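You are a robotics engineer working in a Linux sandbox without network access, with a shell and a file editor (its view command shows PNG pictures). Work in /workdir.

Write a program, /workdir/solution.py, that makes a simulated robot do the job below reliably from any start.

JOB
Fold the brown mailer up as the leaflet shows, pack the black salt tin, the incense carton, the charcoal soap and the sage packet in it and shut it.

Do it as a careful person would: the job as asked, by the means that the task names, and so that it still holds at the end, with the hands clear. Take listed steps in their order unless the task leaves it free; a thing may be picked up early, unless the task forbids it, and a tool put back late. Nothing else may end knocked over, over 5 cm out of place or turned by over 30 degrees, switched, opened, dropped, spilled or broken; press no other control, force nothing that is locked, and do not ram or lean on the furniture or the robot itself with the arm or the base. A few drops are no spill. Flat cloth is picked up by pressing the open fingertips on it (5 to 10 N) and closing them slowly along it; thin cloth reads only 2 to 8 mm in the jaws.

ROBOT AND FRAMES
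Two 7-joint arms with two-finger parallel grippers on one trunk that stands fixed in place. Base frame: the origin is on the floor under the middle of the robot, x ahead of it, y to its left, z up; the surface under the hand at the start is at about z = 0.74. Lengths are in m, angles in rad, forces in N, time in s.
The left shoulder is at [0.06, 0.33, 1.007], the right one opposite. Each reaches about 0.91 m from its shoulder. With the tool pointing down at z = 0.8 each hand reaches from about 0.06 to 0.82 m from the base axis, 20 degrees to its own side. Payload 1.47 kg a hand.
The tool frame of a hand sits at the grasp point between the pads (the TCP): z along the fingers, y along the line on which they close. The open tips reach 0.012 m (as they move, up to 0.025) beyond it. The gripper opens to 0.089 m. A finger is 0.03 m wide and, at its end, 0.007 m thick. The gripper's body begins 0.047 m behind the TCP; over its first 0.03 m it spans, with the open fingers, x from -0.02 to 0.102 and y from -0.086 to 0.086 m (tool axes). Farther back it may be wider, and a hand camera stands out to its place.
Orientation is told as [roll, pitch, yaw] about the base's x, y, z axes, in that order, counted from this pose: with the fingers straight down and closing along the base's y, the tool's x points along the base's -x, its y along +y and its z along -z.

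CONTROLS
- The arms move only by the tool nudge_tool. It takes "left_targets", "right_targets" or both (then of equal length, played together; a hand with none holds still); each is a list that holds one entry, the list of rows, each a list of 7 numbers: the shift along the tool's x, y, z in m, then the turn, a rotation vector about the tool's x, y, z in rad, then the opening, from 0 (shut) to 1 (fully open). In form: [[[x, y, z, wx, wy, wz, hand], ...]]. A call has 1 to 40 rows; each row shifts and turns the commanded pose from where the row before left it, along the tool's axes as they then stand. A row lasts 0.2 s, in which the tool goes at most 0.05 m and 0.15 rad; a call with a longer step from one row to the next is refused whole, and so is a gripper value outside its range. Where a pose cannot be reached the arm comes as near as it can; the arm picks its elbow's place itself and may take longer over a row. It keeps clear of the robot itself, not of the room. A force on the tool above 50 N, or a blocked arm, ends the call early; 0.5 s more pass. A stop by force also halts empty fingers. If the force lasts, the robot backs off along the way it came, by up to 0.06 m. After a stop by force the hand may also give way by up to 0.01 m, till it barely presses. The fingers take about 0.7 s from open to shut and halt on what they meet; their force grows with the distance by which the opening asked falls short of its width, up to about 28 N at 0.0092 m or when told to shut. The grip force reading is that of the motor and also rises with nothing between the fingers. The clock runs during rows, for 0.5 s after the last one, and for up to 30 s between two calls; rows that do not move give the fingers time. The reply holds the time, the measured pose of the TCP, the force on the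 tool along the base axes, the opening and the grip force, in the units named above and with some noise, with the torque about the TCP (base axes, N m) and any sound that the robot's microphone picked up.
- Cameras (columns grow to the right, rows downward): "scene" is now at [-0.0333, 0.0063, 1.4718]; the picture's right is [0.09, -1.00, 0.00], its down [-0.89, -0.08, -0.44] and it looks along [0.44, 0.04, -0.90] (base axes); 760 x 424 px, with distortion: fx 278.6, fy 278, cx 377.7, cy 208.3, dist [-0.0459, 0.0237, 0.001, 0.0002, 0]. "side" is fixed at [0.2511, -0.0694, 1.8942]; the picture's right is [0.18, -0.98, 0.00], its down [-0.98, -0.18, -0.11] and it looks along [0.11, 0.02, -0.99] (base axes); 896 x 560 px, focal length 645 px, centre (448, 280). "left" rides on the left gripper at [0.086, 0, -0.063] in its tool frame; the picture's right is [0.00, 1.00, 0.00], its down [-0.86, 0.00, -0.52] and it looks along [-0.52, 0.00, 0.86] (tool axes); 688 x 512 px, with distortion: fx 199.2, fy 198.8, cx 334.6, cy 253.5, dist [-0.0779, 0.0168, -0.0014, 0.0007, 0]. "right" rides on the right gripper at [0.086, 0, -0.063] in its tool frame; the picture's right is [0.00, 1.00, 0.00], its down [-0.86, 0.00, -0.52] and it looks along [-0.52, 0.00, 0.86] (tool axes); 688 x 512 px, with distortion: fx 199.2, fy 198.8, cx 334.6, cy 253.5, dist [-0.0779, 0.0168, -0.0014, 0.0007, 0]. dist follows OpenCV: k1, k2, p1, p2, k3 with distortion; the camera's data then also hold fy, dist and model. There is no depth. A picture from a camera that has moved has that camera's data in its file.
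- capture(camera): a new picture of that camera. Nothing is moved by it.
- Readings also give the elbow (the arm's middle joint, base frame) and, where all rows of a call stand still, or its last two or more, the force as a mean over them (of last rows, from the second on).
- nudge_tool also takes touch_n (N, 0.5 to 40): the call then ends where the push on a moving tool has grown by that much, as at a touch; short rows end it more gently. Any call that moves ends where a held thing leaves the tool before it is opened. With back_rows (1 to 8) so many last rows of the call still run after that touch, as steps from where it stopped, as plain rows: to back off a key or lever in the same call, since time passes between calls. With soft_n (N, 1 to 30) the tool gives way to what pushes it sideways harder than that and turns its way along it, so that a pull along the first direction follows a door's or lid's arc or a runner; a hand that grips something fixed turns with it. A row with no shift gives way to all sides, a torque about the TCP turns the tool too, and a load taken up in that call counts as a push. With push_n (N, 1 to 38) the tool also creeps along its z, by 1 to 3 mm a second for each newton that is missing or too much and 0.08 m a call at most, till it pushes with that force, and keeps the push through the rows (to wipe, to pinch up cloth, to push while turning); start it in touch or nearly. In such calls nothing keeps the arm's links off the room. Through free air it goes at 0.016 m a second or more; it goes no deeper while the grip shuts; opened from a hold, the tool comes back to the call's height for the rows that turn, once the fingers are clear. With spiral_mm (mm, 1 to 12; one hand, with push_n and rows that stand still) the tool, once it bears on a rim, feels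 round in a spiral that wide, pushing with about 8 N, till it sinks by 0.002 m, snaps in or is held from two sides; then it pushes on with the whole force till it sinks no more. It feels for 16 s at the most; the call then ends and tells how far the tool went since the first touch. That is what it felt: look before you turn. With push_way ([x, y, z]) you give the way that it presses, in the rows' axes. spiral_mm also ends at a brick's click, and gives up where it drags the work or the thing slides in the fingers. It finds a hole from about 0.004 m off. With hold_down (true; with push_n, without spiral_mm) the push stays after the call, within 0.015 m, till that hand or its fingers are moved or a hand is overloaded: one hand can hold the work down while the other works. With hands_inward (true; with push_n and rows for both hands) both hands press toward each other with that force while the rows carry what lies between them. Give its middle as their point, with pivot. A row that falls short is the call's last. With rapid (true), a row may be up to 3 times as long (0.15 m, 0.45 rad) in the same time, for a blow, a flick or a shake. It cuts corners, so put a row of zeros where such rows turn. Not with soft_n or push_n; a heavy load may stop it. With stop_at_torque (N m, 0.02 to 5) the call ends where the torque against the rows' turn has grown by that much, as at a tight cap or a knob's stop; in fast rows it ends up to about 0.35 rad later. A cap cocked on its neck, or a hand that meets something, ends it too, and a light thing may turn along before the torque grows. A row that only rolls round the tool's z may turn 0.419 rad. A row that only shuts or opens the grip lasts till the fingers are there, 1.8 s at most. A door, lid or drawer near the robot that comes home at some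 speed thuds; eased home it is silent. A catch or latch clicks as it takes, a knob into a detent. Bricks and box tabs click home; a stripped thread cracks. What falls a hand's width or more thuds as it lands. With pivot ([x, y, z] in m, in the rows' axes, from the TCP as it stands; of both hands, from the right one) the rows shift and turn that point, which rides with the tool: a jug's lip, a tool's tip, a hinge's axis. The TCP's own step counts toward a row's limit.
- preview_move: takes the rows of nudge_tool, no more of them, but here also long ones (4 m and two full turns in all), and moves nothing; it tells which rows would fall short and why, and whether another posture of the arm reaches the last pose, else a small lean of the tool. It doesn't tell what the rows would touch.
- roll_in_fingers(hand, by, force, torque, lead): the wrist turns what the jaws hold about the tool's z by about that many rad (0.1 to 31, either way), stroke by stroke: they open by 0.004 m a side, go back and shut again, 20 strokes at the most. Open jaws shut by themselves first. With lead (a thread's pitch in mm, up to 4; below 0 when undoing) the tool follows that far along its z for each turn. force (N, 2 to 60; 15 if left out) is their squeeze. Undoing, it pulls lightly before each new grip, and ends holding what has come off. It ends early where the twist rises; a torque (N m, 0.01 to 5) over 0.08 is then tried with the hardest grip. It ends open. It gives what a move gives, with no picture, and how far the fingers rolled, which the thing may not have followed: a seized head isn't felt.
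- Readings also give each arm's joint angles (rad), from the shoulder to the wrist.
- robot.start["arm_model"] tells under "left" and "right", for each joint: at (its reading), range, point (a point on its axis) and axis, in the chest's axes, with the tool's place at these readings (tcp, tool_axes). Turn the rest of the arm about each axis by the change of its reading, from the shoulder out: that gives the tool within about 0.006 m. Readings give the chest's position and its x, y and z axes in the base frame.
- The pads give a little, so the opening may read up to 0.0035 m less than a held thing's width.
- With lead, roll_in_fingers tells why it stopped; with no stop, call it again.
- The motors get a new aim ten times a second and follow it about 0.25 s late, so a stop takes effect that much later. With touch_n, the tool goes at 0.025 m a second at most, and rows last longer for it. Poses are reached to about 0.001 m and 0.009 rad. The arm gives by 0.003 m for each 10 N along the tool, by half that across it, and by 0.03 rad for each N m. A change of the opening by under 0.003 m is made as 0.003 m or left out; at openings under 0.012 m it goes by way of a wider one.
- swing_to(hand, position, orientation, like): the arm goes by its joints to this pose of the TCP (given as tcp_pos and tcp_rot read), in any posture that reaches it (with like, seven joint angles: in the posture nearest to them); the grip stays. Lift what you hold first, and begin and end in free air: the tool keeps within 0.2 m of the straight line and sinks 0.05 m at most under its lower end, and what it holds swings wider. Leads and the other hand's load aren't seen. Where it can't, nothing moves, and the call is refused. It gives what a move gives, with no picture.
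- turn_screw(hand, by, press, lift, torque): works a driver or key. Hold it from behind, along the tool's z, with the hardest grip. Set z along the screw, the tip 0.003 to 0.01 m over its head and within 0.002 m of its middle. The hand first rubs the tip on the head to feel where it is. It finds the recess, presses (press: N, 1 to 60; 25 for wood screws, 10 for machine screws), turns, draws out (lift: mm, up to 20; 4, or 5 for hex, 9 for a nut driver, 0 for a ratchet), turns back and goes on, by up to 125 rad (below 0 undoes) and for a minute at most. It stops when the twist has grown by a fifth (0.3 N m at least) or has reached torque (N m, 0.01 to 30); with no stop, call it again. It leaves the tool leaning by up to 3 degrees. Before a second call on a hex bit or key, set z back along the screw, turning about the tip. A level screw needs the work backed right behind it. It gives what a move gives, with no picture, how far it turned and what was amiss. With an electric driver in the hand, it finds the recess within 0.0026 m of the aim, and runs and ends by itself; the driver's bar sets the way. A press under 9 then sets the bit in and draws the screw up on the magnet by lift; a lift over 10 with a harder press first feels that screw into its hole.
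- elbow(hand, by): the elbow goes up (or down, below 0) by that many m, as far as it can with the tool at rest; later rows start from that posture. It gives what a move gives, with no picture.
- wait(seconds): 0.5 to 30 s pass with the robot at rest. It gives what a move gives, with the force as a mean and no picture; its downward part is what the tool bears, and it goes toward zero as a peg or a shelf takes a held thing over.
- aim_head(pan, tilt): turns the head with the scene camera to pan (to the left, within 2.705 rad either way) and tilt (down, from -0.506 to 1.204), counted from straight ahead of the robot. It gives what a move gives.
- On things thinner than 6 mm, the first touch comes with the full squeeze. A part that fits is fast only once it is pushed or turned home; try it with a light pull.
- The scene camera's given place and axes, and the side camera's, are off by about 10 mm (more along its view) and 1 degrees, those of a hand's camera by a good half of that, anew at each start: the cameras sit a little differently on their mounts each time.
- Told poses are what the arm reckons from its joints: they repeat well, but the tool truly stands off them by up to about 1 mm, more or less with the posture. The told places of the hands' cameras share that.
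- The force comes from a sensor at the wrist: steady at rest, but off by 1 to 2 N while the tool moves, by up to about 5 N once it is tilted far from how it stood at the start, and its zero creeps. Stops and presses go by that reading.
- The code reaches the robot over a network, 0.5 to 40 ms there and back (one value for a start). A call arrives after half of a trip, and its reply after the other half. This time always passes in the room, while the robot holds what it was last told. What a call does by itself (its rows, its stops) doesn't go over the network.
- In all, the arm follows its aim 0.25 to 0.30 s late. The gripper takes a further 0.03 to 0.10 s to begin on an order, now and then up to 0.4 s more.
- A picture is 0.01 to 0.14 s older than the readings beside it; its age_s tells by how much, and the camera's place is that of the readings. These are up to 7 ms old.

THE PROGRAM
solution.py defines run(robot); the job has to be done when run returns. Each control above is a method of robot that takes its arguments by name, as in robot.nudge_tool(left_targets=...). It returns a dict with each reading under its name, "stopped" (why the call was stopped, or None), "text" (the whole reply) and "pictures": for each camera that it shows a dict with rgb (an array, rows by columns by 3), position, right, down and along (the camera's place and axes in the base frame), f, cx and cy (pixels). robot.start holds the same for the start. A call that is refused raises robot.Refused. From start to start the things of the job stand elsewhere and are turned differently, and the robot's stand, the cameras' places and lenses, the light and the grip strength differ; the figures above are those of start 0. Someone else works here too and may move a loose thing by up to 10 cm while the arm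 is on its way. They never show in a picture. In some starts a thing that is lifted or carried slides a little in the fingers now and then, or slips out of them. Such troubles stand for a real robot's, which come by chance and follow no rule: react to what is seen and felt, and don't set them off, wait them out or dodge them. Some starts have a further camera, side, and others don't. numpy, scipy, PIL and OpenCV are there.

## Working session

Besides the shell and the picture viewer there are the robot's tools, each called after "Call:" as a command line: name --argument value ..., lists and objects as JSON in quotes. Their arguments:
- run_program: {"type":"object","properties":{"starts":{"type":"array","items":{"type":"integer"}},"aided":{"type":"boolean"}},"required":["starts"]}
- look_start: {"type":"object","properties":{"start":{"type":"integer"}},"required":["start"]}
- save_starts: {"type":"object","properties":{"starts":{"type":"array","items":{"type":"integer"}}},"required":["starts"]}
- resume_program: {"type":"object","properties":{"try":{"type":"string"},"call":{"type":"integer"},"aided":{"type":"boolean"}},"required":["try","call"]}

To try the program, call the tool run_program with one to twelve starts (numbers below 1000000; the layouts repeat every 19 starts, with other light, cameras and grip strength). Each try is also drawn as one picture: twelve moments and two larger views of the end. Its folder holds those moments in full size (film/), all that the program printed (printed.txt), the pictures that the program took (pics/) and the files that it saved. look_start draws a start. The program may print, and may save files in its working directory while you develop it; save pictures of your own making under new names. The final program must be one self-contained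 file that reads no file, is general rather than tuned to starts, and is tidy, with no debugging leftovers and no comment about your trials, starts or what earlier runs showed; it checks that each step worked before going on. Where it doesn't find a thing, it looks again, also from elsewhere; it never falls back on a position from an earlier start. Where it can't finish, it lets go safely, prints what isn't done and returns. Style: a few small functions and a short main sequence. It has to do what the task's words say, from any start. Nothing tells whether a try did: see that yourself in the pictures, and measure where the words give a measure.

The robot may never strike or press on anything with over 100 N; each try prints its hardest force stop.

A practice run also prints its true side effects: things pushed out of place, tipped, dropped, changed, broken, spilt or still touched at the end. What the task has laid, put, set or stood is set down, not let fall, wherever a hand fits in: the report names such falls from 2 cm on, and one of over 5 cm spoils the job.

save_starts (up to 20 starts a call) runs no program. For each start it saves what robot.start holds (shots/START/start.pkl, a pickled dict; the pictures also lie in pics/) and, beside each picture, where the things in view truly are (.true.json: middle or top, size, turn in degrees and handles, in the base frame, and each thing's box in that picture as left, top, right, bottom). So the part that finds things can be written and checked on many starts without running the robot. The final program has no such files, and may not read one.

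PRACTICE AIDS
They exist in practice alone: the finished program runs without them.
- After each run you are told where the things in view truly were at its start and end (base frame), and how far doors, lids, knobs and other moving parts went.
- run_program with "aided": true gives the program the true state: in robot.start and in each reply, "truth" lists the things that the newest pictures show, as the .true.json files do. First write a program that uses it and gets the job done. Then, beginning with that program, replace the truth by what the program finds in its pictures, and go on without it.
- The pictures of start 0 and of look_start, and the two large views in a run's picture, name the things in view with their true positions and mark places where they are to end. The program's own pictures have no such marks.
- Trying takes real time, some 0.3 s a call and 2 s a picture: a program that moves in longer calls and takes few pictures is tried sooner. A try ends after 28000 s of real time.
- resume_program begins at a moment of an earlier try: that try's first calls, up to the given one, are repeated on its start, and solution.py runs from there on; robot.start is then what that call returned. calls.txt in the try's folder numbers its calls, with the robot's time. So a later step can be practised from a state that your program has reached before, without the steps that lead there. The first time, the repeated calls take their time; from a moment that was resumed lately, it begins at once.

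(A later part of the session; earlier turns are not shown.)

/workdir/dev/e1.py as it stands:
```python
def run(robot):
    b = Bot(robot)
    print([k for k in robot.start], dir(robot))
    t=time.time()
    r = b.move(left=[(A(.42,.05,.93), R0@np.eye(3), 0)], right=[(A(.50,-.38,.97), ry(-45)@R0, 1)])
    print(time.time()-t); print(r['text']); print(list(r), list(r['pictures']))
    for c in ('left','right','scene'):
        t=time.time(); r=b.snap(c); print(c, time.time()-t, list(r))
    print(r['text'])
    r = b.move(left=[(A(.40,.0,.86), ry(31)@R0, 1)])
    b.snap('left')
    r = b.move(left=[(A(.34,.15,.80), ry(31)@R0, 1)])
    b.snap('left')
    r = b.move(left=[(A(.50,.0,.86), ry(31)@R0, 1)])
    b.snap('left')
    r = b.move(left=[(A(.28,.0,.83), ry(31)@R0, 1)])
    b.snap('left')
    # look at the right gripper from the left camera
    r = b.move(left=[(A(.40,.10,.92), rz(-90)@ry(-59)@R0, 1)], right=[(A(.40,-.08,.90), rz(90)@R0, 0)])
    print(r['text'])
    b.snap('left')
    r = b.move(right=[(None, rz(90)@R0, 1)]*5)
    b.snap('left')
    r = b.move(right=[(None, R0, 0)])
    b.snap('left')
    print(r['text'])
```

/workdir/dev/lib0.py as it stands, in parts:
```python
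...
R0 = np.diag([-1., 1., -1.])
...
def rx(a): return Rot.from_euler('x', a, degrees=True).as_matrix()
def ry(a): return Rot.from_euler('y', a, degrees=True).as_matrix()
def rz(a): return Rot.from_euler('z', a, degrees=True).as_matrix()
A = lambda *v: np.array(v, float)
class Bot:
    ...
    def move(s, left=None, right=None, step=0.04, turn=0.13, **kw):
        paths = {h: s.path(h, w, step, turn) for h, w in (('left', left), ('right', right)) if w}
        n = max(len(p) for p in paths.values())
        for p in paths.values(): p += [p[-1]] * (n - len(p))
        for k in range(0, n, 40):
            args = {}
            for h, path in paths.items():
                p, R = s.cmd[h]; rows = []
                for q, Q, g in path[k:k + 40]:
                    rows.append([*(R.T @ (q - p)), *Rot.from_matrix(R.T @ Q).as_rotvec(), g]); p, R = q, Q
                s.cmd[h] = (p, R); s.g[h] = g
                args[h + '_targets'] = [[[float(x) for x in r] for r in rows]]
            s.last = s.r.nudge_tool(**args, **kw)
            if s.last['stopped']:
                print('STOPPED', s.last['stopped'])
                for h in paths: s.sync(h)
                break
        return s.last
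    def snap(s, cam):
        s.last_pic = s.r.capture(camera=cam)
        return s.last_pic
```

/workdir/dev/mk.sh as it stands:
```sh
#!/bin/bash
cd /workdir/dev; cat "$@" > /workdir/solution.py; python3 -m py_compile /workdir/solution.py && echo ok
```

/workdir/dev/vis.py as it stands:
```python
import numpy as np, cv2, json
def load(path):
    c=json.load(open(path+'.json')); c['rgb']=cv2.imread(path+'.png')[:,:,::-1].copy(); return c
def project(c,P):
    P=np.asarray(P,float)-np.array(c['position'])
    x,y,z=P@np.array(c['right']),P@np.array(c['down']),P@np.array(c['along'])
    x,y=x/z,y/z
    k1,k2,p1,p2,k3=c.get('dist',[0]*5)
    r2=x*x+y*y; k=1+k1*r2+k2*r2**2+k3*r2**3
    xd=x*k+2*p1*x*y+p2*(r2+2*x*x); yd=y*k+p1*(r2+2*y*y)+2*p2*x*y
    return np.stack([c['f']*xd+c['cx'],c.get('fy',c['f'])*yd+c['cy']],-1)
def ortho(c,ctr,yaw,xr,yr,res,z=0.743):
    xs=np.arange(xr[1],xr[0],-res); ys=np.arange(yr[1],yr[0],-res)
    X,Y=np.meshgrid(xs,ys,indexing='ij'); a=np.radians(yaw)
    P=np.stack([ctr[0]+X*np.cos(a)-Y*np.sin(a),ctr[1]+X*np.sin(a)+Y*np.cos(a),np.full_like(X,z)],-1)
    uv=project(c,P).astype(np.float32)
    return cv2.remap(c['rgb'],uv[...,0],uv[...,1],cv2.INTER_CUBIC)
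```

View /workdir/tmp/a.png

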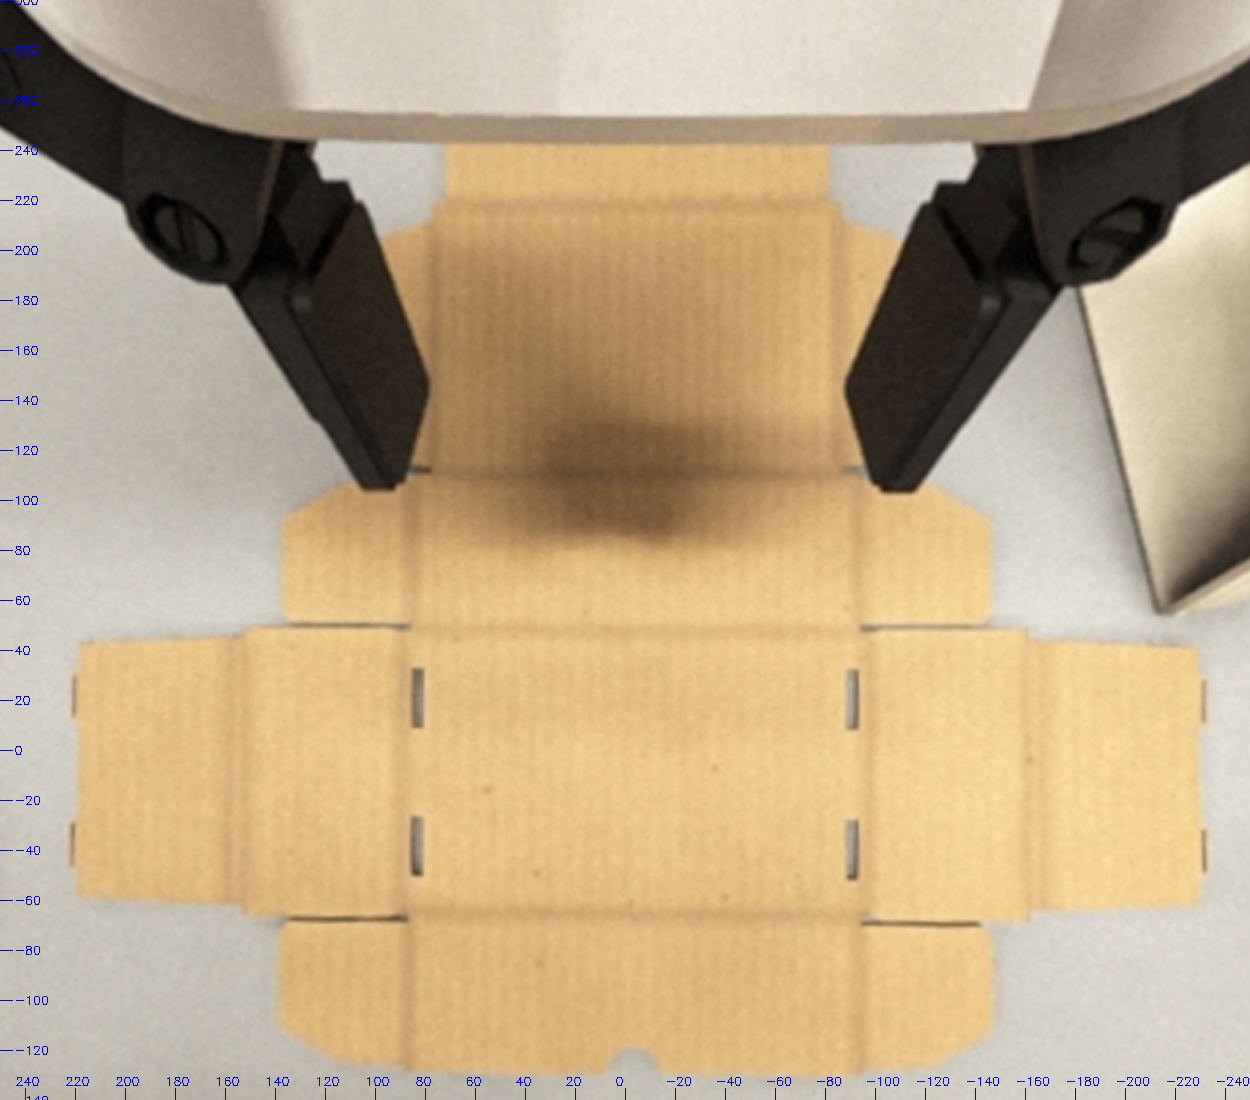

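```bash
cd /workdir/dev; cat >> lib0.py <<'E'
def ang(b, cams=('side', 'scene'), tag=''):
    th = {}
    for c in cams:
        r = b.snap(c)
        for t in r.get('truth') or []: th[t['name']] = t
    short = lambda n: ''.join(w[0] for w in n.replace('brown mailer ', '').split())
    m = th.get('brown mailer', {})
    print(tag, 'M', m.get('centre'), m.get('yaw'), m.get('tilt'), {short(n): t['now'] for n, t in sorted(th.items()) if 'now' in t})
    return th
def st(b, h, tag=''):
    r = b.last
    print(tag, h, 'p', np.array(r[h + '_tcp_pos']), 'cmd', b.cmd[h][0], 'F', r[h + '_force'], 'op', r[h + '_opening'], 'el', r[h + '_elbow'])
E
cat > e2.py <<'E'
def run(robot):
    b = Bot(robot)
    C = A(.389, -.002, 0)
    RL = rx(-20) @ R0   # tips lean toward -y, body toward +y
    print(RL[:,2])
    tipL = C + A(0, .0, .743)
    b.move(left=[(tipL - RL[:,2]*.025 + A(0,0,.03), RL, 0)], right=[(A(.389,-.25,.9), R0, 0), (A(.389,-.245,.785), R0, 0)])
    st(b,'left'); st(b,'right')
    b.move(left=[(b.cmd['left'][0]-A(0,0,.04),)], touch_n=4); st(b,'left'); print(b.last['text'][-300:])
    b.move(left=[(b.cmd['left'][0]-A(0,0,.003),)]); st(b,'left')
    b.move(right=[(b.cmd['right'][0]-A(0,0,.04),)], touch_n=3); st(b,'right')
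    for i in range(4):
        b.move(right=[(b.cmd['right'][0]+A(0,0,.0005),)]*3); st(b,'right')
    b.move(right=[(b.cmd['right'][0]-A(0,0,.001),)]*3); st(b,'right')
    b.move(right=[(b.cmd['right'][0]+A(0,.02,0),)], touch_n=3, step=.002); st(b,'right')
    ang(b, ('side','right'))
    for i in range(6):
        b.move(right=[(b.cmd['right'][0]+A(0,.0005+.0005*i,.004),)], step=.001); st(b,'right')
        ang(b, ('side','right'))
E
./mk.sh lib0.py e2.py
```

```text
ok
```

Call:
run_program --starts '[0]' --aided true

```text
start 0: the program ran to its end; ended at 25 s after 30 calls; force stops 0; side effects: order box is still touched; picture: runs/003_start0/film.png
truly, at the start (base frame, m): brown mailer middle [0.389, -0.002, 0.741], turned -90.0 degrees; black salt tin middle [0.355, 0.302, 0.749], turned -117.0 degrees; brown mailer inside top [0.393, -0.002, 0.743], turned -90.0 degrees; incense carton middle [0.323, 0.426, 0.749], turned -26.0 degrees; charcoal soap middle [0.357, -0.302, 0.749], turned -95.0 degrees; sage packet middle [0.313, -0.397, 0.749], turned 138.0 degrees; leaflet middle [0.595, -0.393, 0.873], turned -77.0 degrees; brown mailer right lid wing middle [0.563, -0.107, 0.741], turned to 0.0 degrees (shut 90.0, open 0.0); brown mailer right back ear middle [0.475, -0.117, 0.741], turned to 0.0 degrees (shut 90.0, open 0.0); brown mailer right inner wall middle [0.389, -0.196, 0.741], turned to 0.0 degrees (shut 90.0, open 0.0); brown mailer right wall top middle [0.389, -0.162, 0.741], turned to 0.0 degrees (shut 90.0, open 0.0); brown mailer left inner wall middle [0.389, 0.192, 0.741], turned to 0.0 degrees (shut 90.0, open 0.0); brown mailer left wall top middle [0.389, 0.158, 0.741], turned to 0.0 degrees (shut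 90.0, open 0.0); brown mailer left outer wall middle [0.389, 0.123, 0.741], turned to -0.0 degrees (shut 90.0, open 0.0); brown mailer right outer wall middle [0.389, -0.127, 0.741], turned to -0.0 degrees (shut 90.0, open 0.0); brown mailer left back ear middle [0.475, 0.113, 0.741], turned to 0.0 degrees (shut 90.0, open 0.0)
truly, at the end (base frame, m): brown mailer middle [0.389, -0.002, 0.742], turned -90.0 degrees; black salt tin middle [0.355, 0.302, 0.749], turned -117.0 degrees; brown mailer inside top [0.393, -0.002, 0.743], turned -90.0 degrees; incense carton middle [0.323, 0.426, 0.749], turned -26.0 degrees; charcoal soap middle [0.357, -0.302, 0.749], turned -95.0 degrees; sage packet middle [0.313, -0.397, 0.749], turned 138.0 degrees; brown mailer right inner wall middle [0.389, -0.196, 0.742], turned to 0.0 degrees (shut 90.0, open 0.0); brown mailer right wall top middle [0.389, -0.161, 0.742], turned to -0.0 degrees (shut 90.0, open 0.0); brown mailer back wall middle [0.477, -0.002, 0.741], turned to -0.0 degrees (shut 90.0, open 0.0); brown mailer front wall middle [0.301, -0.001, 0.742], turned to 0.0 degrees (shut 90.0, open 0.0); brown mailer right outer wall middle [0.389, -0.127, 0.742], turned to 0.0 degrees (shut 90.0, open 0.0); brown mailer left outer wall middle [0.389, 0.123, 0.742], turned to 0.0 degrees (shut 90.0, open 0.0); brown mailer left back ear middle [0.476, 0.113, 0.742], turned to 0.0 degrees (shut 90.0, open 0.0); brown mailer left front ear middle [0.302, 0.113, 0.742], turned to 0.0 degrees (shut 90.0, open 0.0); brown mailer right front ear middle [0.302, -0.116, 0.742], turned to 0.0 degrees (shut 90.0, open 0.0); brown mailer right back ear middle [0.476, -0.116, 0.742], turned to 0.0 degrees (shut 90.0, open 0.0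)
truly, parts that move: brown mailer right lid wing turns from 90 (shut) to 0 (open) degrees: 0 at the start, 0 to 0 on the way, 0 at the end; brown mailer right back ear turns from 90 (shut) to 0 (open) degrees: 0 at the start, 0 to 0 on the way, 0 at the end; brown mailer right inner wall turns from 90 (shut) to 0 (open) degrees: 0 at the start, 0 to 0 on the way, 0 at the end; brown mailer right wall top turns from 90 (shut) to 0 (open) degrees: 0 at the start, 0 to 0 on the way, -0 at the end; brown mailer left inner wall turns from 90 (shut) to 0 (open) degrees: 0 at the start, 0 to 0 on the way, 0 at the end; brown mailer left wall top turns from 90 (shut) to 0 (open) degrees: 0 at the start, 0 to 0 on the way, -0 at the end; brown mailer left outer wall turns from 90 (shut) to 0 (open) degrees: -0 at the start, -0 to -0 on the way, 0 at the end; brown mailer right outer wall turns from 90 (shut) to 0 (open) degrees: -0 at the start, -0 to -0 on the way, 0 at the end
 -0.2, -0.2] op 0.0 el [0.1481, -0.468, 1.2548]
 right p [ 0.3887 -0.2454  0.7655] cmd [ 0.3886 -0.2454  0.766 ] F [0.2, -0.3, -0.1] op 0.0 el [0.1481, -0.468, 1.2548]
 right p [ 0.3887 -0.2453  0.7665] cmd [ 0.3886 -0.2454  0.7665] F [0.2, -0.1, -0.2] op 0.0 el [0.1468, -0.469, 1.2559]
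 right p [ 0.3884 -0.2455  0.7657] cmd [ 0.3886 -0.2454  0.7655] F [0.2, 0.0, -0.2] op 0.0 el [0.1481, -0.468, 1.2549]
STOPPED stopped in row 9 (right hand): the force on the tool changed by as much as was asked; the commanded pose now lies on the row's line, as far along as the tool got
 right p [ 0.3887 -0.2322  0.7654] cmd [ 0.3887 -0.2322  0.7654] F [0.1, 0.0, 0.0] op 0.0 el [0.1559, -0.4632, 1.2551]
 M [0.389, -0.002, 0.742] -90.0 0 {'bw': -0.0, 'fw': 0.0, 'lbe': 0.0, 'lfe': 0.0, 'low': 0.0, 'rbe': 0.0, 'rfe': 0.0, 'riw': 0.0, 'row': 0.0, 'rwt': -0.0}
 right p [ 0.3887 -0.2321  0.7696] cmd [ 0.3887 -0.2317  0.7694] F [0.2, -0.1, -0.2] op 0.0 el [0.1521, -0.464, 1.256]
 M [0.389, -0.002, 0.742] -90.0 0 {'bw': -0.0, 'fw': 0.0, 'lbe': 0.0, 'lfe': 0.0, 'low': 0.0, 'rbe': 0.0, 'rfe': 0.0, 'riw': 0.0, 'row': 0.0, 'rwt': -0.0}
 right p [ 0.3886 -0.2307  0.7728] cmd [ 0.3887 -0.2307  0.7734] F [0.3, -0.1, -0.2] op 0.0 el [0.1509, -0.4651, 1.256]
 M [0.389, -0.002, 0.742] -90.0 0 {'bw': -0.0, 'fw': 0.0, 'lbe': 0.0, 'lfe': 0.0, 'low': 0.0, 'rbe': 0.0, 'rfe': 0.0, 'riw': 0.0, 'row': 0.0, 'rwt': -0.0}
 right p [ 0.3881 -0.2297  0.7772] cmd [ 0.3887 -0.2292  0.7774] F [0.2, -0.1, -0.2] op 0.0 el [0.148, -0.4662, 1.2569]
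 M [0.389, -0.002, 0.742] -90.0 0 {'bw': -0.0, 'fw': 0.0, 'lbe': 0.0, 'lfe': 0.0, 'low': 0.0, 'rbe': 0.0, 'rfe': 0.0, 'riw': 0.0, 'row': 0.0, 'rwt': -0.0}
 right p [ 0.389  -0.2272  0.7813] cmd [ 0.3887 -0.2272  0.7814] F [0.0, 0.1, -0.4] op 0.0 el [0.146, -0.4671, 1.2572]
 M [0.389, -0.002, 0.742] -90.0 0 {'bw': -0.0, 'fw': 0.0, 'lbe': 0.0, 'lfe': 0.0, 'low': 0.0, 'rbe': 0.0, 'rfe': 0.0, 'riw': 0.0, 'row': 0.0, 'rwt': -0.0}
 right p [ 0.3884 -0.2244  0.7849] cmd [ 0.3887 -0.2247  0.7854] F [0.0, -0.5, -0.4] op 0.0 el [0.1449, -0.4671, 1.257]
 M [0.389, -0.002, 0.742] -90.0 0 {'bw': -0.0, 'fw': 0.0, 'lbe': 0.0, 'lfe': 0.0, 'low': 0.0, 'rbe': 0.0, 'rfe': 0.0, 'riw': 0.0, 'row': 0.0, 'rwt': -0.0}
 right p [ 0.3883 -0.2212  0.7893] cmd [ 0.3887 -0.2217  0.7894] F [0.1, -0.1, -0.4] op 0.0 el [0.1432, -0.4681, 1.2569]
 M [0.389, -0.002, 0.742] -90.0 0 {'bw': -0.0, 'fw': 0.0, 'lbe': 0.0, 'lfe': 0.0, 'low': 0.0, 'rbe': 0.0, 'rfe': 0.0, 'riw': 0.0, 'row': 0.0, 'rwt': -0.0}
```

```bash
cd /workdir; head -20 runs/003_start0/printed.txt | cut -c1-220
```

```text
[ 0.     -0.342  -0.9397]
 left p [0.389  0.006  0.7959] cmd [0.389  0.0066 0.7965] F [-0.2, 0.0, 0.2] op 0.0 el [0.142, 0.261, 1.2851]
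 right p [ 0.3886 -0.2456  0.786 ] cmd [ 0.389 -0.245  0.785] F [0.1, -0.1, -0.3] op 0.0 el [0.1309, -0.477, 1.2561]
STOPPED stopped in row 2 (left hand): the force on the tool changed by as much as was asked; the commanded pose now lies on the row's line, as far along as the tool got
 left p [0.3895 0.0064 0.7669] cmd [0.3895 0.0064 0.7669] F [0.5, 0.1, 1.3] op 0.0 el [0.174, 0.2619, 1.273]
.283]
chest position: [-0.0001, -0.0, 1.007]
chest axes: [[1.0, 0.0, 0.0], [0.0, 1.0, 0.0], [0.0, 0.0, 1.0]]
head pan, tilt: [0.093, 1.112]
stopped in row 2 (left hand): the force on the tool changed by as much as was asked; the commanded pose now lies on the row's line, as far along as the tool got
 left p [0.3895 0.0064 0.7664] cmd [0.3895 0.0064 0.7639] F [-1.3, 1.3, 6.1] op 0.0 el [0.1749, 0.2621, 1.273]
STOPPED stopped in row 2 (right hand): the force on the tool changed by as much as was asked; the commanded pose now lies on the row's line, as far along as the tool got
 right p [ 0.3886 -0.2454  0.7645] cmd [ 0.3886 -0.2454  0.7645] F [0.2, -0.1, 0.0] op 0.0 el [0.1492, -0.4679, 1.2548]
 right p [ 0.3884 -0.2455  0.7645] cmd [ 0.3886 -0.2454  0.765 ] F [0.3, 0.0, 0.1] op 0.0 el [0.1492, -0.4679, 1.2548]
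 right p [ 0.3887 -0.2454  0.7655] cmd [ 0.3886 -0.2454  0.7655] F [0.2, -0.2, -0.2] op 0.0 el [0.1481, -0.468, 1.2548]
 right p [ 0.3887 -0.2454  0.7655] cmd [ 0.3886 -0.2454  0.766 ] F [0.2, -0.3, -0.1] op 0.0 el [0.1481, -0.468, 1.2548]
 right p [ 0.3887 -0.2453  0.7665] cmd [ 0.3886 -0.2454  0.7665] F [0.2, -0.1, -0.2] op 0.0 el [0.1468, -0.469, 1.2559]
 right p [ 0.3884 -0.2455  0.7657] cmd [ 0.3886 -0.2454  0.7655] F [0.2, 0.0, -0.2] op 0.0 el [0.1481, -0.468, 1.2549]
STOPPED stopped in row 9 (right hand): the force on the tool changed by as much as was asked; the commanded pose now lies on the row's line, as far along as the tool got
 right p [ 0.3887 -0.2322  0.7654] cmd [ 0.3887 -0.2322  0.7654] F [0.1, 0.0, 0.0] op 0.0 el [0.1559, -0.4632, 1.2551]
```

```bash
cd /workdir/dev; sed -i "s/print('STOPPED', s.last\['stopped'\])/print('STOP', s.last['stopped'][:70])/" lib0.py; cat > e2.py <<'E'
def run(robot):
    b = Bot(robot)
    C = A(.389, -.002, 0)
    RL = rx(-20) @ R0   # tips lean toward -y, body toward +y
    tipL = C + A(0, .0, .743)
    b.move(left=[(tipL - RL[:,2]*.025 + A(0,0,.03), RL, 0)], right=[(A(.389,-.25,.9), R0, 0), (A(.389,-.24,.785), R0, 0)])
    b.move(left=[(b.cmd['left'][0]-A(0,0,.04),)], touch_n=4); st(b,'left')
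    b.move(left=[(b.cmd['left'][0]-A(0,0,.006),)]); st(b,'left')
    b.move(right=[(A(.389,-.24,.765),)], step=.01); st(b,'right')
    for y in (-.234,-.233,-.232,-.231,-.230):
        b.move(right=[(A(.389,y,.765),)]*3, step=.002); st(b,'right')
    ang(b, ('right',))
    for i in range(8):
        b.move(right=[(b.cmd['right'][0]+A(0,.0003+.0005*i,.004),)], step=.001); st(b,'right')
        ang(b, ('right',))
E
./mk.sh lib0.py e2.py
```

```text
ok
```

Call:
run_program --starts '[0]' --aided true

```text
start 0: the program ran to its end; ended at 26 s after 26 calls; force stops 0; side effects: order box is still touched; picture: runs/004_start0/film.png
truly, at the start (base frame, m): brown mailer middle [0.389, -0.002, 0.741], turned -90.0 degrees; black salt tin middle [0.355, 0.302, 0.749], turned -117.0 degrees; brown mailer inside top [0.393, -0.002, 0.743], turned -90.0 degrees; incense carton middle [0.323, 0.426, 0.749], turned -26.0 degrees; charcoal soap middle [0.357, -0.302, 0.749], turned -95.0 degrees; sage packet middle [0.313, -0.397, 0.749], turned 138.0 degrees; leaflet middle [0.595, -0.393, 0.873], turned -77.0 degrees; brown mailer right lid wing middle [0.563, -0.107, 0.741], turned to 0.0 degrees (shut 90.0, open 0.0); brown mailer right back ear middle [0.475, -0.117, 0.741], turned to 0.0 degrees (shut 90.0, open 0.0); brown mailer right inner wall middle [0.389, -0.196, 0.741], turned to 0.0 degrees (shut 90.0, open 0.0); brown mailer right wall top middle [0.389, -0.162, 0.741], turned to 0.0 degrees (shut 90.0, open 0.0); brown mailer left inner wall middle [0.389, 0.192, 0.741], turned to 0.0 degrees (shut 90.0, open 0.0); brown mailer left wall top middle [0.389, 0.158, 0.741], turned to 0.0 degrees (shut 90.0, open 0.0); brown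 mailer left outer wall middle [0.389, 0.123, 0.741], turned to -0.0 degrees (shut 90.0, open 0.0); brown mailer right outer wall middle [0.389, -0.127, 0.741], turned to -0.0 degrees (shut 90.0, open 0.0); brown mailer left back ear middle [0.475, 0.113, 0.741], turned to 0.0 degrees (shut 90.0, open 0.0)
truly, at the end (base frame, m): brown mailer middle [0.389, -0.002, 0.741], turned -90.0 degrees; black salt tin middle [0.355, 0.302, 0.749], turned -117.0 degrees; brown mailer inside top [0.393, -0.002, 0.743], turned -90.0 degrees; incense carton middle [0.323, 0.426, 0.749], turned -26.0 degrees; charcoal soap middle [0.39, -0.343, 0.749], turned -92.0 degrees; sage packet middle [0.313, -0.397, 0.749], turned 138.0 degrees; brown mailer right inner wall middle [0.389, -0.196, 0.742], turned to 0.0 degrees (shut 90.0, open 0.0); brown mailer right wall top middle [0.389, -0.162, 0.742], turned to -0.0 degrees (shut 90.0, open 0.0); brown mailer back wall middle [0.477, -0.002, 0.741], turned to 0.0 degrees (shut 90.0, open 0.0); brown mailer front wall middle [0.301, -0.002, 0.742], turned to 0.0 degrees (shut 90.0, open 0.0); brown mailer right outer wall middle [0.389, -0.127, 0.742], turned to 0.0 degrees (shut 90.0, open 0.0); brown mailer left outer wall middle [0.389, 0.123, 0.742], turned to 0.0 degrees (shut 90.0, open 0.0); brown mailer left back ear middle [0.476, 0.113, 0.742], turned to 0.0 degrees (shut 90.0, open 0.0); brown mailer left front ear middle [0.303, 0.113, 0.742], turned to 0.0 degrees (shut 90.0, open 0.0); brown mailer right front ear middle [0.302, -0.117, 0.742], turned to 0.0 degrees (shut 90.0, open 0.0); brown mailer right back ear middle [0.476, -0.117, 0.742], turned to 0.0 degrees (shut 90.0, open 0.0)
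truly, parts that move: brown mailer right lid wing turns from 90 (shut) to 0 (open) degrees: 0 at the start, 0 to 0 on the way, 0 at the end; brown mailer right back ear turns from 90 (shut) to 0 (open) degrees: 0 at the start, 0 to 0 on the way, 0 at the end; brown mailer right inner wall turns from 90 (shut) to 0 (open) degrees: 0 at the start, 0 to 0 on the way, 0 at the end; brown mailer right wall top turns from 90 (shut) to 0 (open) degrees: 0 at the start, 0 to 0 on the way, -0 at the end; brown mailer left inner wall turns from 90 (shut) to 0 (open) degrees: 0 at the start, 0 to 0 on the way, 0 at the end; brown mailer left wall top turns from 90 (shut) to 0 (open) degrees: 0 at the start, 0 to 0 on the way, 0 at the end; brown mailer left outer wall turns from 90 (shut) to 0 (open) degrees: -0 at the start, -0 to -0 on the way, 0 at the end; brown mailer right outer wall turns from 90 (shut) to 0 (open) degrees: -0 at the start, -0 to -0 on the way, 0 at the end
 op 0.0 el [0.155, -0.4621, 1.2559]
 right p [ 0.3888 -0.2315  0.7662] cmd [ 0.389 -0.23   0.765] F [-0.2, -1.8, 3.0] op 0.0 el [0.156, -0.4621, 1.2562]
 M [0.389, -0.002, 0.741] -90.0 0 {'bw': 0.0, 'fw': 0.0, 'lbe': 0.0, 'lfe': 0.0, 'low': 0.0, 'rbe': 0.0, 'rfe': 0.0, 'riw': -0.0, 'row': 0.0, 'rwt': -0.0}
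 right p [ 0.3885 -0.2307  0.7693] cmd [ 0.389  -0.2297  0.769 ] F [0.3, -0.1, -0.3] op 0.0 el [0.153, -0.4629, 1.257]
 M [0.389, -0.002, 0.741] -90.0 0 {'bw': 0.0, 'fw': 0.0, 'lbe': 0.0, 'lfe': 0.0, 'low': 0.0, 'rbe': 0.0, 'rfe': 0.0, 'riw': -0.0, 'row': 0.0, 'rwt': -0.0}
 right p [ 0.3887 -0.2293  0.7732] cmd [ 0.389  -0.2289  0.773 ] F [0.1, -0.2, -0.2] op 0.0 el [0.1509, -0.4629, 1.257]
 M [0.389, -0.002, 0.741] -90.0 0 {'bw': 0.0, 'fw': 0.0, 'lbe': 0.0, 'lfe': 0.0, 'low': 0.0, 'rbe': 0.0, 'rfe': 0.0, 'riw': -0.0, 'row': 0.0, 'rwt': -0.0}
 right p [ 0.3892 -0.2279  0.7777] cmd [ 0.389  -0.2276  0.777 ] F [0.3, -0.1, -0.1] op 0.0 el [0.149, -0.464, 1.257]
 M [0.389, -0.002, 0.741] -90.0 0 {'bw': 0.0, 'fw': 0.0, 'lbe': 0.0, 'lfe': 0.0, 'low': 0.0, 'rbe': 0.0, 'rfe': 0.0, 'riw': -0.0, 'row': 0.0, 'rwt': -0.0}
 right p [ 0.3882 -0.2257  0.7817] cmd [ 0.389  -0.2258  0.781 ] F [0.5, -0.2, -0.1] op 0.0 el [0.1461, -0.4649, 1.258]
 M [0.389, -0.002, 0.741] -90.0 0 {'bw': 0.0, 'fw': 0.0, 'lbe': 0.0, 'lfe': 0.0, 'low': 0.0, 'rbe': 0.0, 'rfe': 0.0, 'riw': -0.0, 'row': 0.0, 'rwt': -0.0}
 right p [ 0.3887 -0.223   0.7856] cmd [ 0.389  -0.2235  0.785 ] F [0.3, -0.1, 0.0] op 0.0 el [0.1449, -0.466, 1.2581]
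 M [0.389, -0.002, 0.741] -90.0 0 {'bw': 0.0, 'fw': 0.0, 'lbe': 0.0, 'lfe': 0.0, 'low': 0.0, 'rbe': 0.0, 'rfe': 0.0, 'riw': 0.0, 'row': 0.0, 'rwt': -0.0}
 right p [ 0.3888 -0.221   0.7897] cmd [ 0.389  -0.2207  0.789 ] F [0.0, -0.1, -0.4] op 0.0 el [0.1431, -0.4671, 1.2579]
 M [0.389, -0.002, 0.741] -90.0 0 {'bw': 0.0, 'fw': 0.0, 'lbe': 0.0, 'lfe': 0.0, 'low': 0.0, 'rbe': 0.0, 'rfe': 0.0, 'riw': 0.0, 'row': 0.0, 'rwt': -0.0}
 right p [ 0.3888 -0.2174  0.7942] cmd [ 0.389  -0.2174  0.793 ] F [0.0, 0.0, -0.4] op 0.0 el [0.1431, -0.4671, 1.2579]
 M [0.389, -0.002, 0.741] -90.0 0 {'bw': 0.0, 'fw': 0.0, 'lbe': 0.0, 'lfe': 0.0, 'low': 0.0, 'rbe': 0.0, 'rfe': 0.0, 'riw': 0.0, 'row': 0.0, 'rwt': -0.0}
 right p [ 0.3886 -0.2139  0.798 ] cmd [ 0.389  -0.2136  0.797 ] F [0.2, -0.2, -0.4] op 0.0 el [0.142, -0.4672, 1.258]
 M [0.389, -0.002, 0.741] -90.0 0 {'bw': 0.0, 'fw': 0.0, 'lbe': 0.0, 'lfe': 0.0, 'low': 0.0, 'rbe': 0.0, 'rfe': 0.0, 'riw': 0.0, 'row': 0.0, 'rwt': -0.0}
```

```bash
cd /workdir/dev; head -10 ../runs/004_start0/printed.txt | cut -c1-200; cat > e3.py <<'E'
def run(robot):
    b = Bot(robot)
    # left camera looks along -y at the right gripper
    RL = rz(-90) @ ry(-25) @ R0
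    b.move(left=[(A(.42,.06,.86), RL, 1)], right=[(A(.42,-.2,.92), R0, 0)]); st(b,'left'); st(b,'right')
    for R, g, y in ((R0, 0, -.06), (rz(90)@R0, 0, -.06), (rz(90)@R0, .3, -.06), (rz(90)@R0, 1, -.06)):
        b.move(right=[(A(.42,y,.86), R, g)]+[(None,)]*4); st(b,'left'); st(b,'right'); print(b.last['text'].split('head pan')[1])
        b.snap('left'); b.snap('right')
E
./mk.sh lib0.py e3.py
```

```text
STOP stopped in row 2 (left hand): the force on the tool changed by as much
 left p [0.3898 0.0057 0.767 ] cmd [0.3898 0.0057 0.767 ] F [0.3, 0.1, 0.6] op 0.0 el [0.1751, 0.2631, 1.2731]
 left p [0.3896 0.0059 0.7661] cmd [0.3898 0.0057 0.761 ] F [-2.8, 1.3, 10.9] op 0.0 el [0.176, 0.263, 1.273]
 right p [ 0.3884 -0.2412  0.7664] cmd [ 0.389 -0.24   0.765] F [0.3, -0.1, -0.2] op 0.0 el [0.1502, -0.466, 1.2561]
 right p [ 0.3883 -0.2352  0.766 ] cmd [ 0.389 -0.234  0.765] F [0.2, -0.3, -0.3] op 0.0 el [0.1531, -0.4628, 1.2561]
 right p [ 0.3892 -0.2341  0.766 ] cmd [ 0.389 -0.233  0.765] F [0.3, -0.2, -0.3] op 0.0 el [0.1551, -0.4631, 1.256]
 right p [ 0.3888 -0.2331  0.7662] cmd [ 0.389 -0.232  0.765] F [0.2, -0.3, -0.3] op 0.0 el [0.1551, -0.4631, 1.256]
 right p [ 0.3886 -0.2324  0.7663] cmd [ 0.389 -0.231  0.765] F [0.1, -0.3, -0.1] op 0.0 el [0.155, -0.4621, 1.2559]
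 right p [ 0.3888 -0.2315  0.7662] cmd [ 0.389 -0.23   0.765] F [-0.2, -1.8, 3.0] op 0.0 el [0.156, -0.4621, 1.2562]
 M [0.389, -0.002, 0.741] -90.0 0 {'bw': 0.0, 'fw': 0.0, 'lbe': 0.0, 'lfe': 0.0, 'low': 0.0, 'rbe': 0.0, 'rfe': 0.0, 'riw': -0.0, 'row': 0.0, 'rwt': -0.0}
ok
```

Call:
run_program --starts '[0]'

```text
start 0: the program ran to its end; ended at 12 s after 13 calls; force stops 0; side effects: none; picture: runs/005_start0/film.png
truly, at the start (base frame, m): brown mailer middle [0.389, -0.002, 0.741], turned -90.0 degrees; black salt tin middle [0.355, 0.302, 0.749], turned -117.0 degrees; brown mailer inside top [0.393, -0.002, 0.743], turned -90.0 degrees; incense carton middle [0.323, 0.426, 0.749], turned -26.0 degrees; charcoal soap middle [0.357, -0.302, 0.749], turned -95.0 degrees; sage packet middle [0.313, -0.397, 0.749], turned 138.0 degrees; leaflet middle [0.595, -0.393, 0.873], turned -77.0 degrees; brown mailer right lid wing middle [0.563, -0.107, 0.741], turned to 0.0 degrees (shut 90.0, open 0.0); brown mailer right back ear middle [0.475, -0.117, 0.741], turned to 0.0 degrees (shut 90.0, open 0.0); brown mailer right inner wall middle [0.389, -0.196, 0.741], turned to 0.0 degrees (shut 90.0, open 0.0); brown mailer right wall top middle [0.389, -0.162, 0.741], turned to 0.0 degrees (shut 90.0, open 0.0); brown mailer left inner wall middle [0.389, 0.192, 0.741], turned to 0.0 degrees (shut 90.0, open 0.0); brown mailer left wall top middle [0.389, 0.158, 0.741], turned to 0.0 degrees (shut 90.0, open 0.0); brown mailer left outer wall middle [0.389, 0.123, 0.741], turned to -0.0 degrees (shut 90.0, open 0.0); brown mailer right outer wall middle [0.389, -0.127, 0.741], turned to -0.0 degrees (shut 90.0, open 0.0); brown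 mailer left back ear middle [0.475, 0.113, 0.741], turned to 0.0 degrees (shut 90.0, open 0.0)
truly, at the end (base frame, m): brown mailer middle [0.389, -0.002, 0.741], turned -90.0 degrees; black salt tin middle [0.355, 0.302, 0.749], turned -117.0 degrees; brown mailer inside top [0.393, -0.002, 0.743], turned -90.0 degrees; incense carton middle [0.323, 0.426, 0.749], turned -26.0 degrees; charcoal soap middle [0.357, -0.302, 0.749], turned -95.0 degrees; sage packet middle [0.313, -0.397, 0.749], turned 138.0 degrees; brown mailer right outer wall middle [0.389, -0.127, 0.741], turned to -0.0 degrees (shut 90.0, open 0.0); brown mailer right back ear middle [0.475, -0.117, 0.741], turned to 0.0 degrees (shut 90.0, open 0.0); brown mailer back wall middle [0.477, -0.002, 0.741], turned to -0.0 degrees (shut 90.0, open 0.0); brown mailer right wall top middle [0.389, -0.162, 0.741], turned to 0.0 degrees (shut 90.0, open 0.0); brown mailer right front ear middle [0.302, -0.117, 0.741], turned to -0.0 degrees (shut 90.0, open 0.0); brown mailer front wall middle [0.301, -0.002, 0.741], turned to 0.0 degrees (shut 90.0, open 0.0); brown mailer right inner wall middle [0.389, -0.196, 0.741], turned to 0.0 degrees (shut 90.0, open 0.0); brown mailer left outer wall middle [0.389, 0.123, 0.741], turned to -0.0 degrees (shut 90.0, open 0.0); brown mailer left back ear middle [0.475, 0.113, 0.741], turned to 0.0 degrees (shut 90.0, open 0.0); brown mailer right lid wing middle [0.563, -0.107, 0.741], turned to 0.0 degrees (shut 90.0, open 0.0)
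truly, parts that move: brown mailer right lid wing turns from 90 (shut) to 0 (open) degrees: 0 at the start, 0 to 0 on the way, 0 at the end; brown mailer right back ear turns from 90 (shut) to 0 (open) degrees: 0 at the start, 0 to 0 on the way, 0 at the end; brown mailer right inner wall turns from 90 (shut) to 0 (open) degrees: 0 at the start, 0 to 0 on the way, 0 at the end; brown mailer right wall top turns from 90 (shut) to 0 (open) degrees: 0 at the start, 0 to 0 on the way, 0 at the end; brown mailer left inner wall turns from 90 (shut) to 0 (open) degrees: 0 at the start, 0 to 0 on the way, 0 at the end; brown mailer left wall top turns from 90 (shut) to 0 (open) degrees: 0 at the start, 0 to 0 on the way, 0 at the end; brown mailer left outer wall turns from 90 (shut) to 0 (open) degrees: -0 at the start, -0 to -0 on the way, -0 at the end; brown mailer right outer wall turns from 90 (shut) to 0 (open) degrees: -0 at the start, -0 to -0 on the way, -0 at the end
STOP stopped in row 10 (left hand): the arm was blocked; the commanded pose
 left p [0.4235 0.1075 0.9248] cmd [0.4235 0.1075 0.9248] F [0.4, 0.3, -0.3] op 0.0888 el [0.159, 0.506, 1.2261]
 right p [ 0.4202 -0.2001  0.9206] cmd [ 0.4202 -0.2001  0.9206] F [0.0, 0.0, -0.1] op 0.0 el [0.1191, -0.4881, 1.252]
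 left p [0.4235 0.1073 0.9251] cmd [0.4235 0.1075 0.9248] F [0.0, 0.0, 0.1] op 0.0888 el [0.1591, 0.505, 1.226]
 right p [ 0.4196 -0.0599  0.8602] cmd [ 0.42 -0.06  0.86] F [0.3, -0.1, -0.1] op 0.0 el [0.193, -0.3731, 1.2701]
, tilt: [0.093, 1.112]
stops so far: 1
 left p [0.4234 0.1073 0.9251] cmd [0.4235 0.1075 0.9248] F [0.2, 0.1, -0.2] op 0.0888 el [0.1591, 0.505, 1.226]
 right p [ 0.4201 -0.0598  0.8605] cmd [ 0.42 -0.06  0.86] F [0.1, 0.1, -0.3] op 0.0 el [0.3292, -0.455, 0.9862]
, tilt: [0.093, 1.112]
stops so far: 1
 left p [0.4233 0.107  0.9251] cmd [0.4235 0.1075 0.9248] F [0.2, 0.3, 0.0] op 0.0888 el [0.1591, 0.505, 1.226]
 right p [ 0.42   -0.0597  0.8605] cmd [ 0.42 -0.06  0.86] F [0.3, 0.2, -0.3] op 0.0268 el [0.3288, -0.4549, 0.9871]
, tilt: [0.093, 1.112]
stops so far: 1
 left p [0.4233 0.107  0.9251] cmd [0.4235 0.1075 0.9248] F [0.2, 0.1, 0.0] op 0.0888 el [0.1591, 0.505, 1.226]
 right p [ 0.42   -0.0597  0.8605] cmd [ 0.42 -0.06  0.86] F [0.2, 0.2, -0.3] op 0.0888 el [0.3288, -0.4549, 0.9871]
, tilt: [0.093, 1.112]
stops so far: 1
```

```bash
cd /workdir; ls runs/005_start0/pics/*.png; python3 - <<'E'
import cv2,numpy as np,glob
p='runs/005_start0/pics/'
L=[f for f in sorted(glob.glob(p+'*_left.png')) if '000' not in f]; R=[f for f in sorted(glob.glob(p+'*_right.png')) if '000_' not in f]
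L=[f for f in sorted(glob.glob(p+'*_left.png')) if '000_' not in f]
ims=[cv2.rotate(cv2.imread(n),cv2.ROTATE_180) for n in L]
r=[cv2.resize(cv2.rotate(cv2.imread(n)[280:470,220:470],cv2.ROTATE_180),(688,512),interpolation=cv2.INTER_CUBIC) for n in R]
r=[np.clip(255*(x/255.)**.5,0,255).astype(np.uint8) for x in r]
cv2.imwrite('tmp/a.png',np.vstack([np.hstack(ims[:3]),np.hstack(r[1:4])]))
E
```

```text
runs/005_start0/pics/000_left.png
runs/005_start0/pics/000_right.png
runs/005_start0/pics/000_scene.png
runs/005_start0/pics/000_side.png
runs/005_start0/pics/003_left.png
runs/005_start0/pics/004_right.png
runs/005_start0/pics/007_left.png
runs/005_start0/pics/008_right.png
runs/005_start0/pics/010_left.png
runs/005_start0/pics/011_right.png
runs/005_start0/pics/013_left.png
runs/005_start0/pics/014_right.png
```

View /workdir/tmp/a.png

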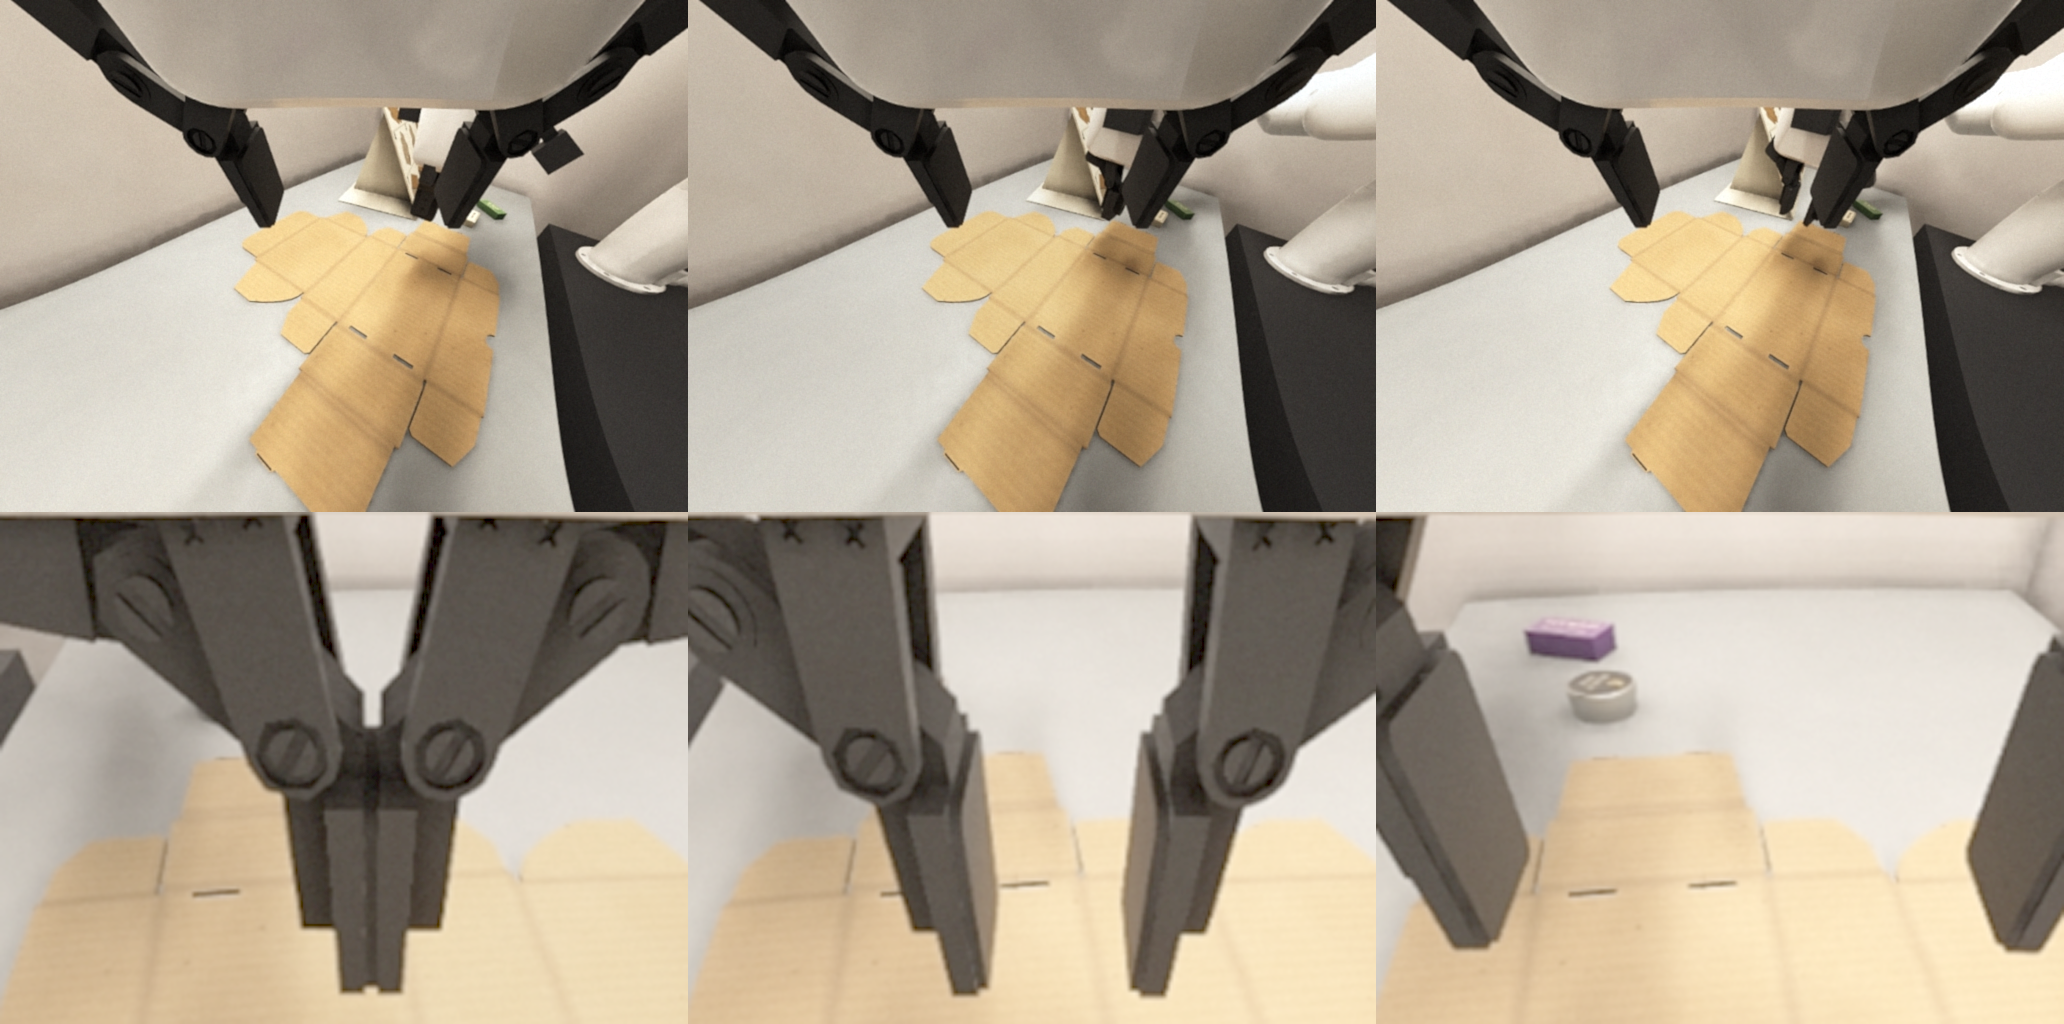

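```bash
cd /workdir/dev; python3 - <<'E'
from vis import *
import pickle
ims=[]
for s in range(19):
    st=pickle.load(open(f'../shots/{s}/start.pkl','rb'))
    o=[ortho(st['pictures'][c],(0,0),0,(0.05,1.0),(-.8,.8),.004,0.74)[:,:,::-1] for c in ('scene','side')]
    im=np.ascontiguousarray(o[0])
    for x in (.2,.4,.6,.8): cv2.line(im,(0,int((1-x)/.004)),(400,int((1-x)/.004)),(255,100,0),1)
    for y in (-.6,-.3,0,.3,.6): cv2.line(im,(int((.8-y)/.004),0),(int((.8-y)/.004),300),(255,100,0),1)
    cv2.putText(im,str(s),(5,25),0,.8,(0,0,255),2); ims.append(im)
ims.append(0*ims[0])
cv2.imwrite('../tmp/a.jpg',np.vstack([np.hstack(ims[4*i:4*i+4]) for i in range(5)]))
E
```

```text
(no output)
```

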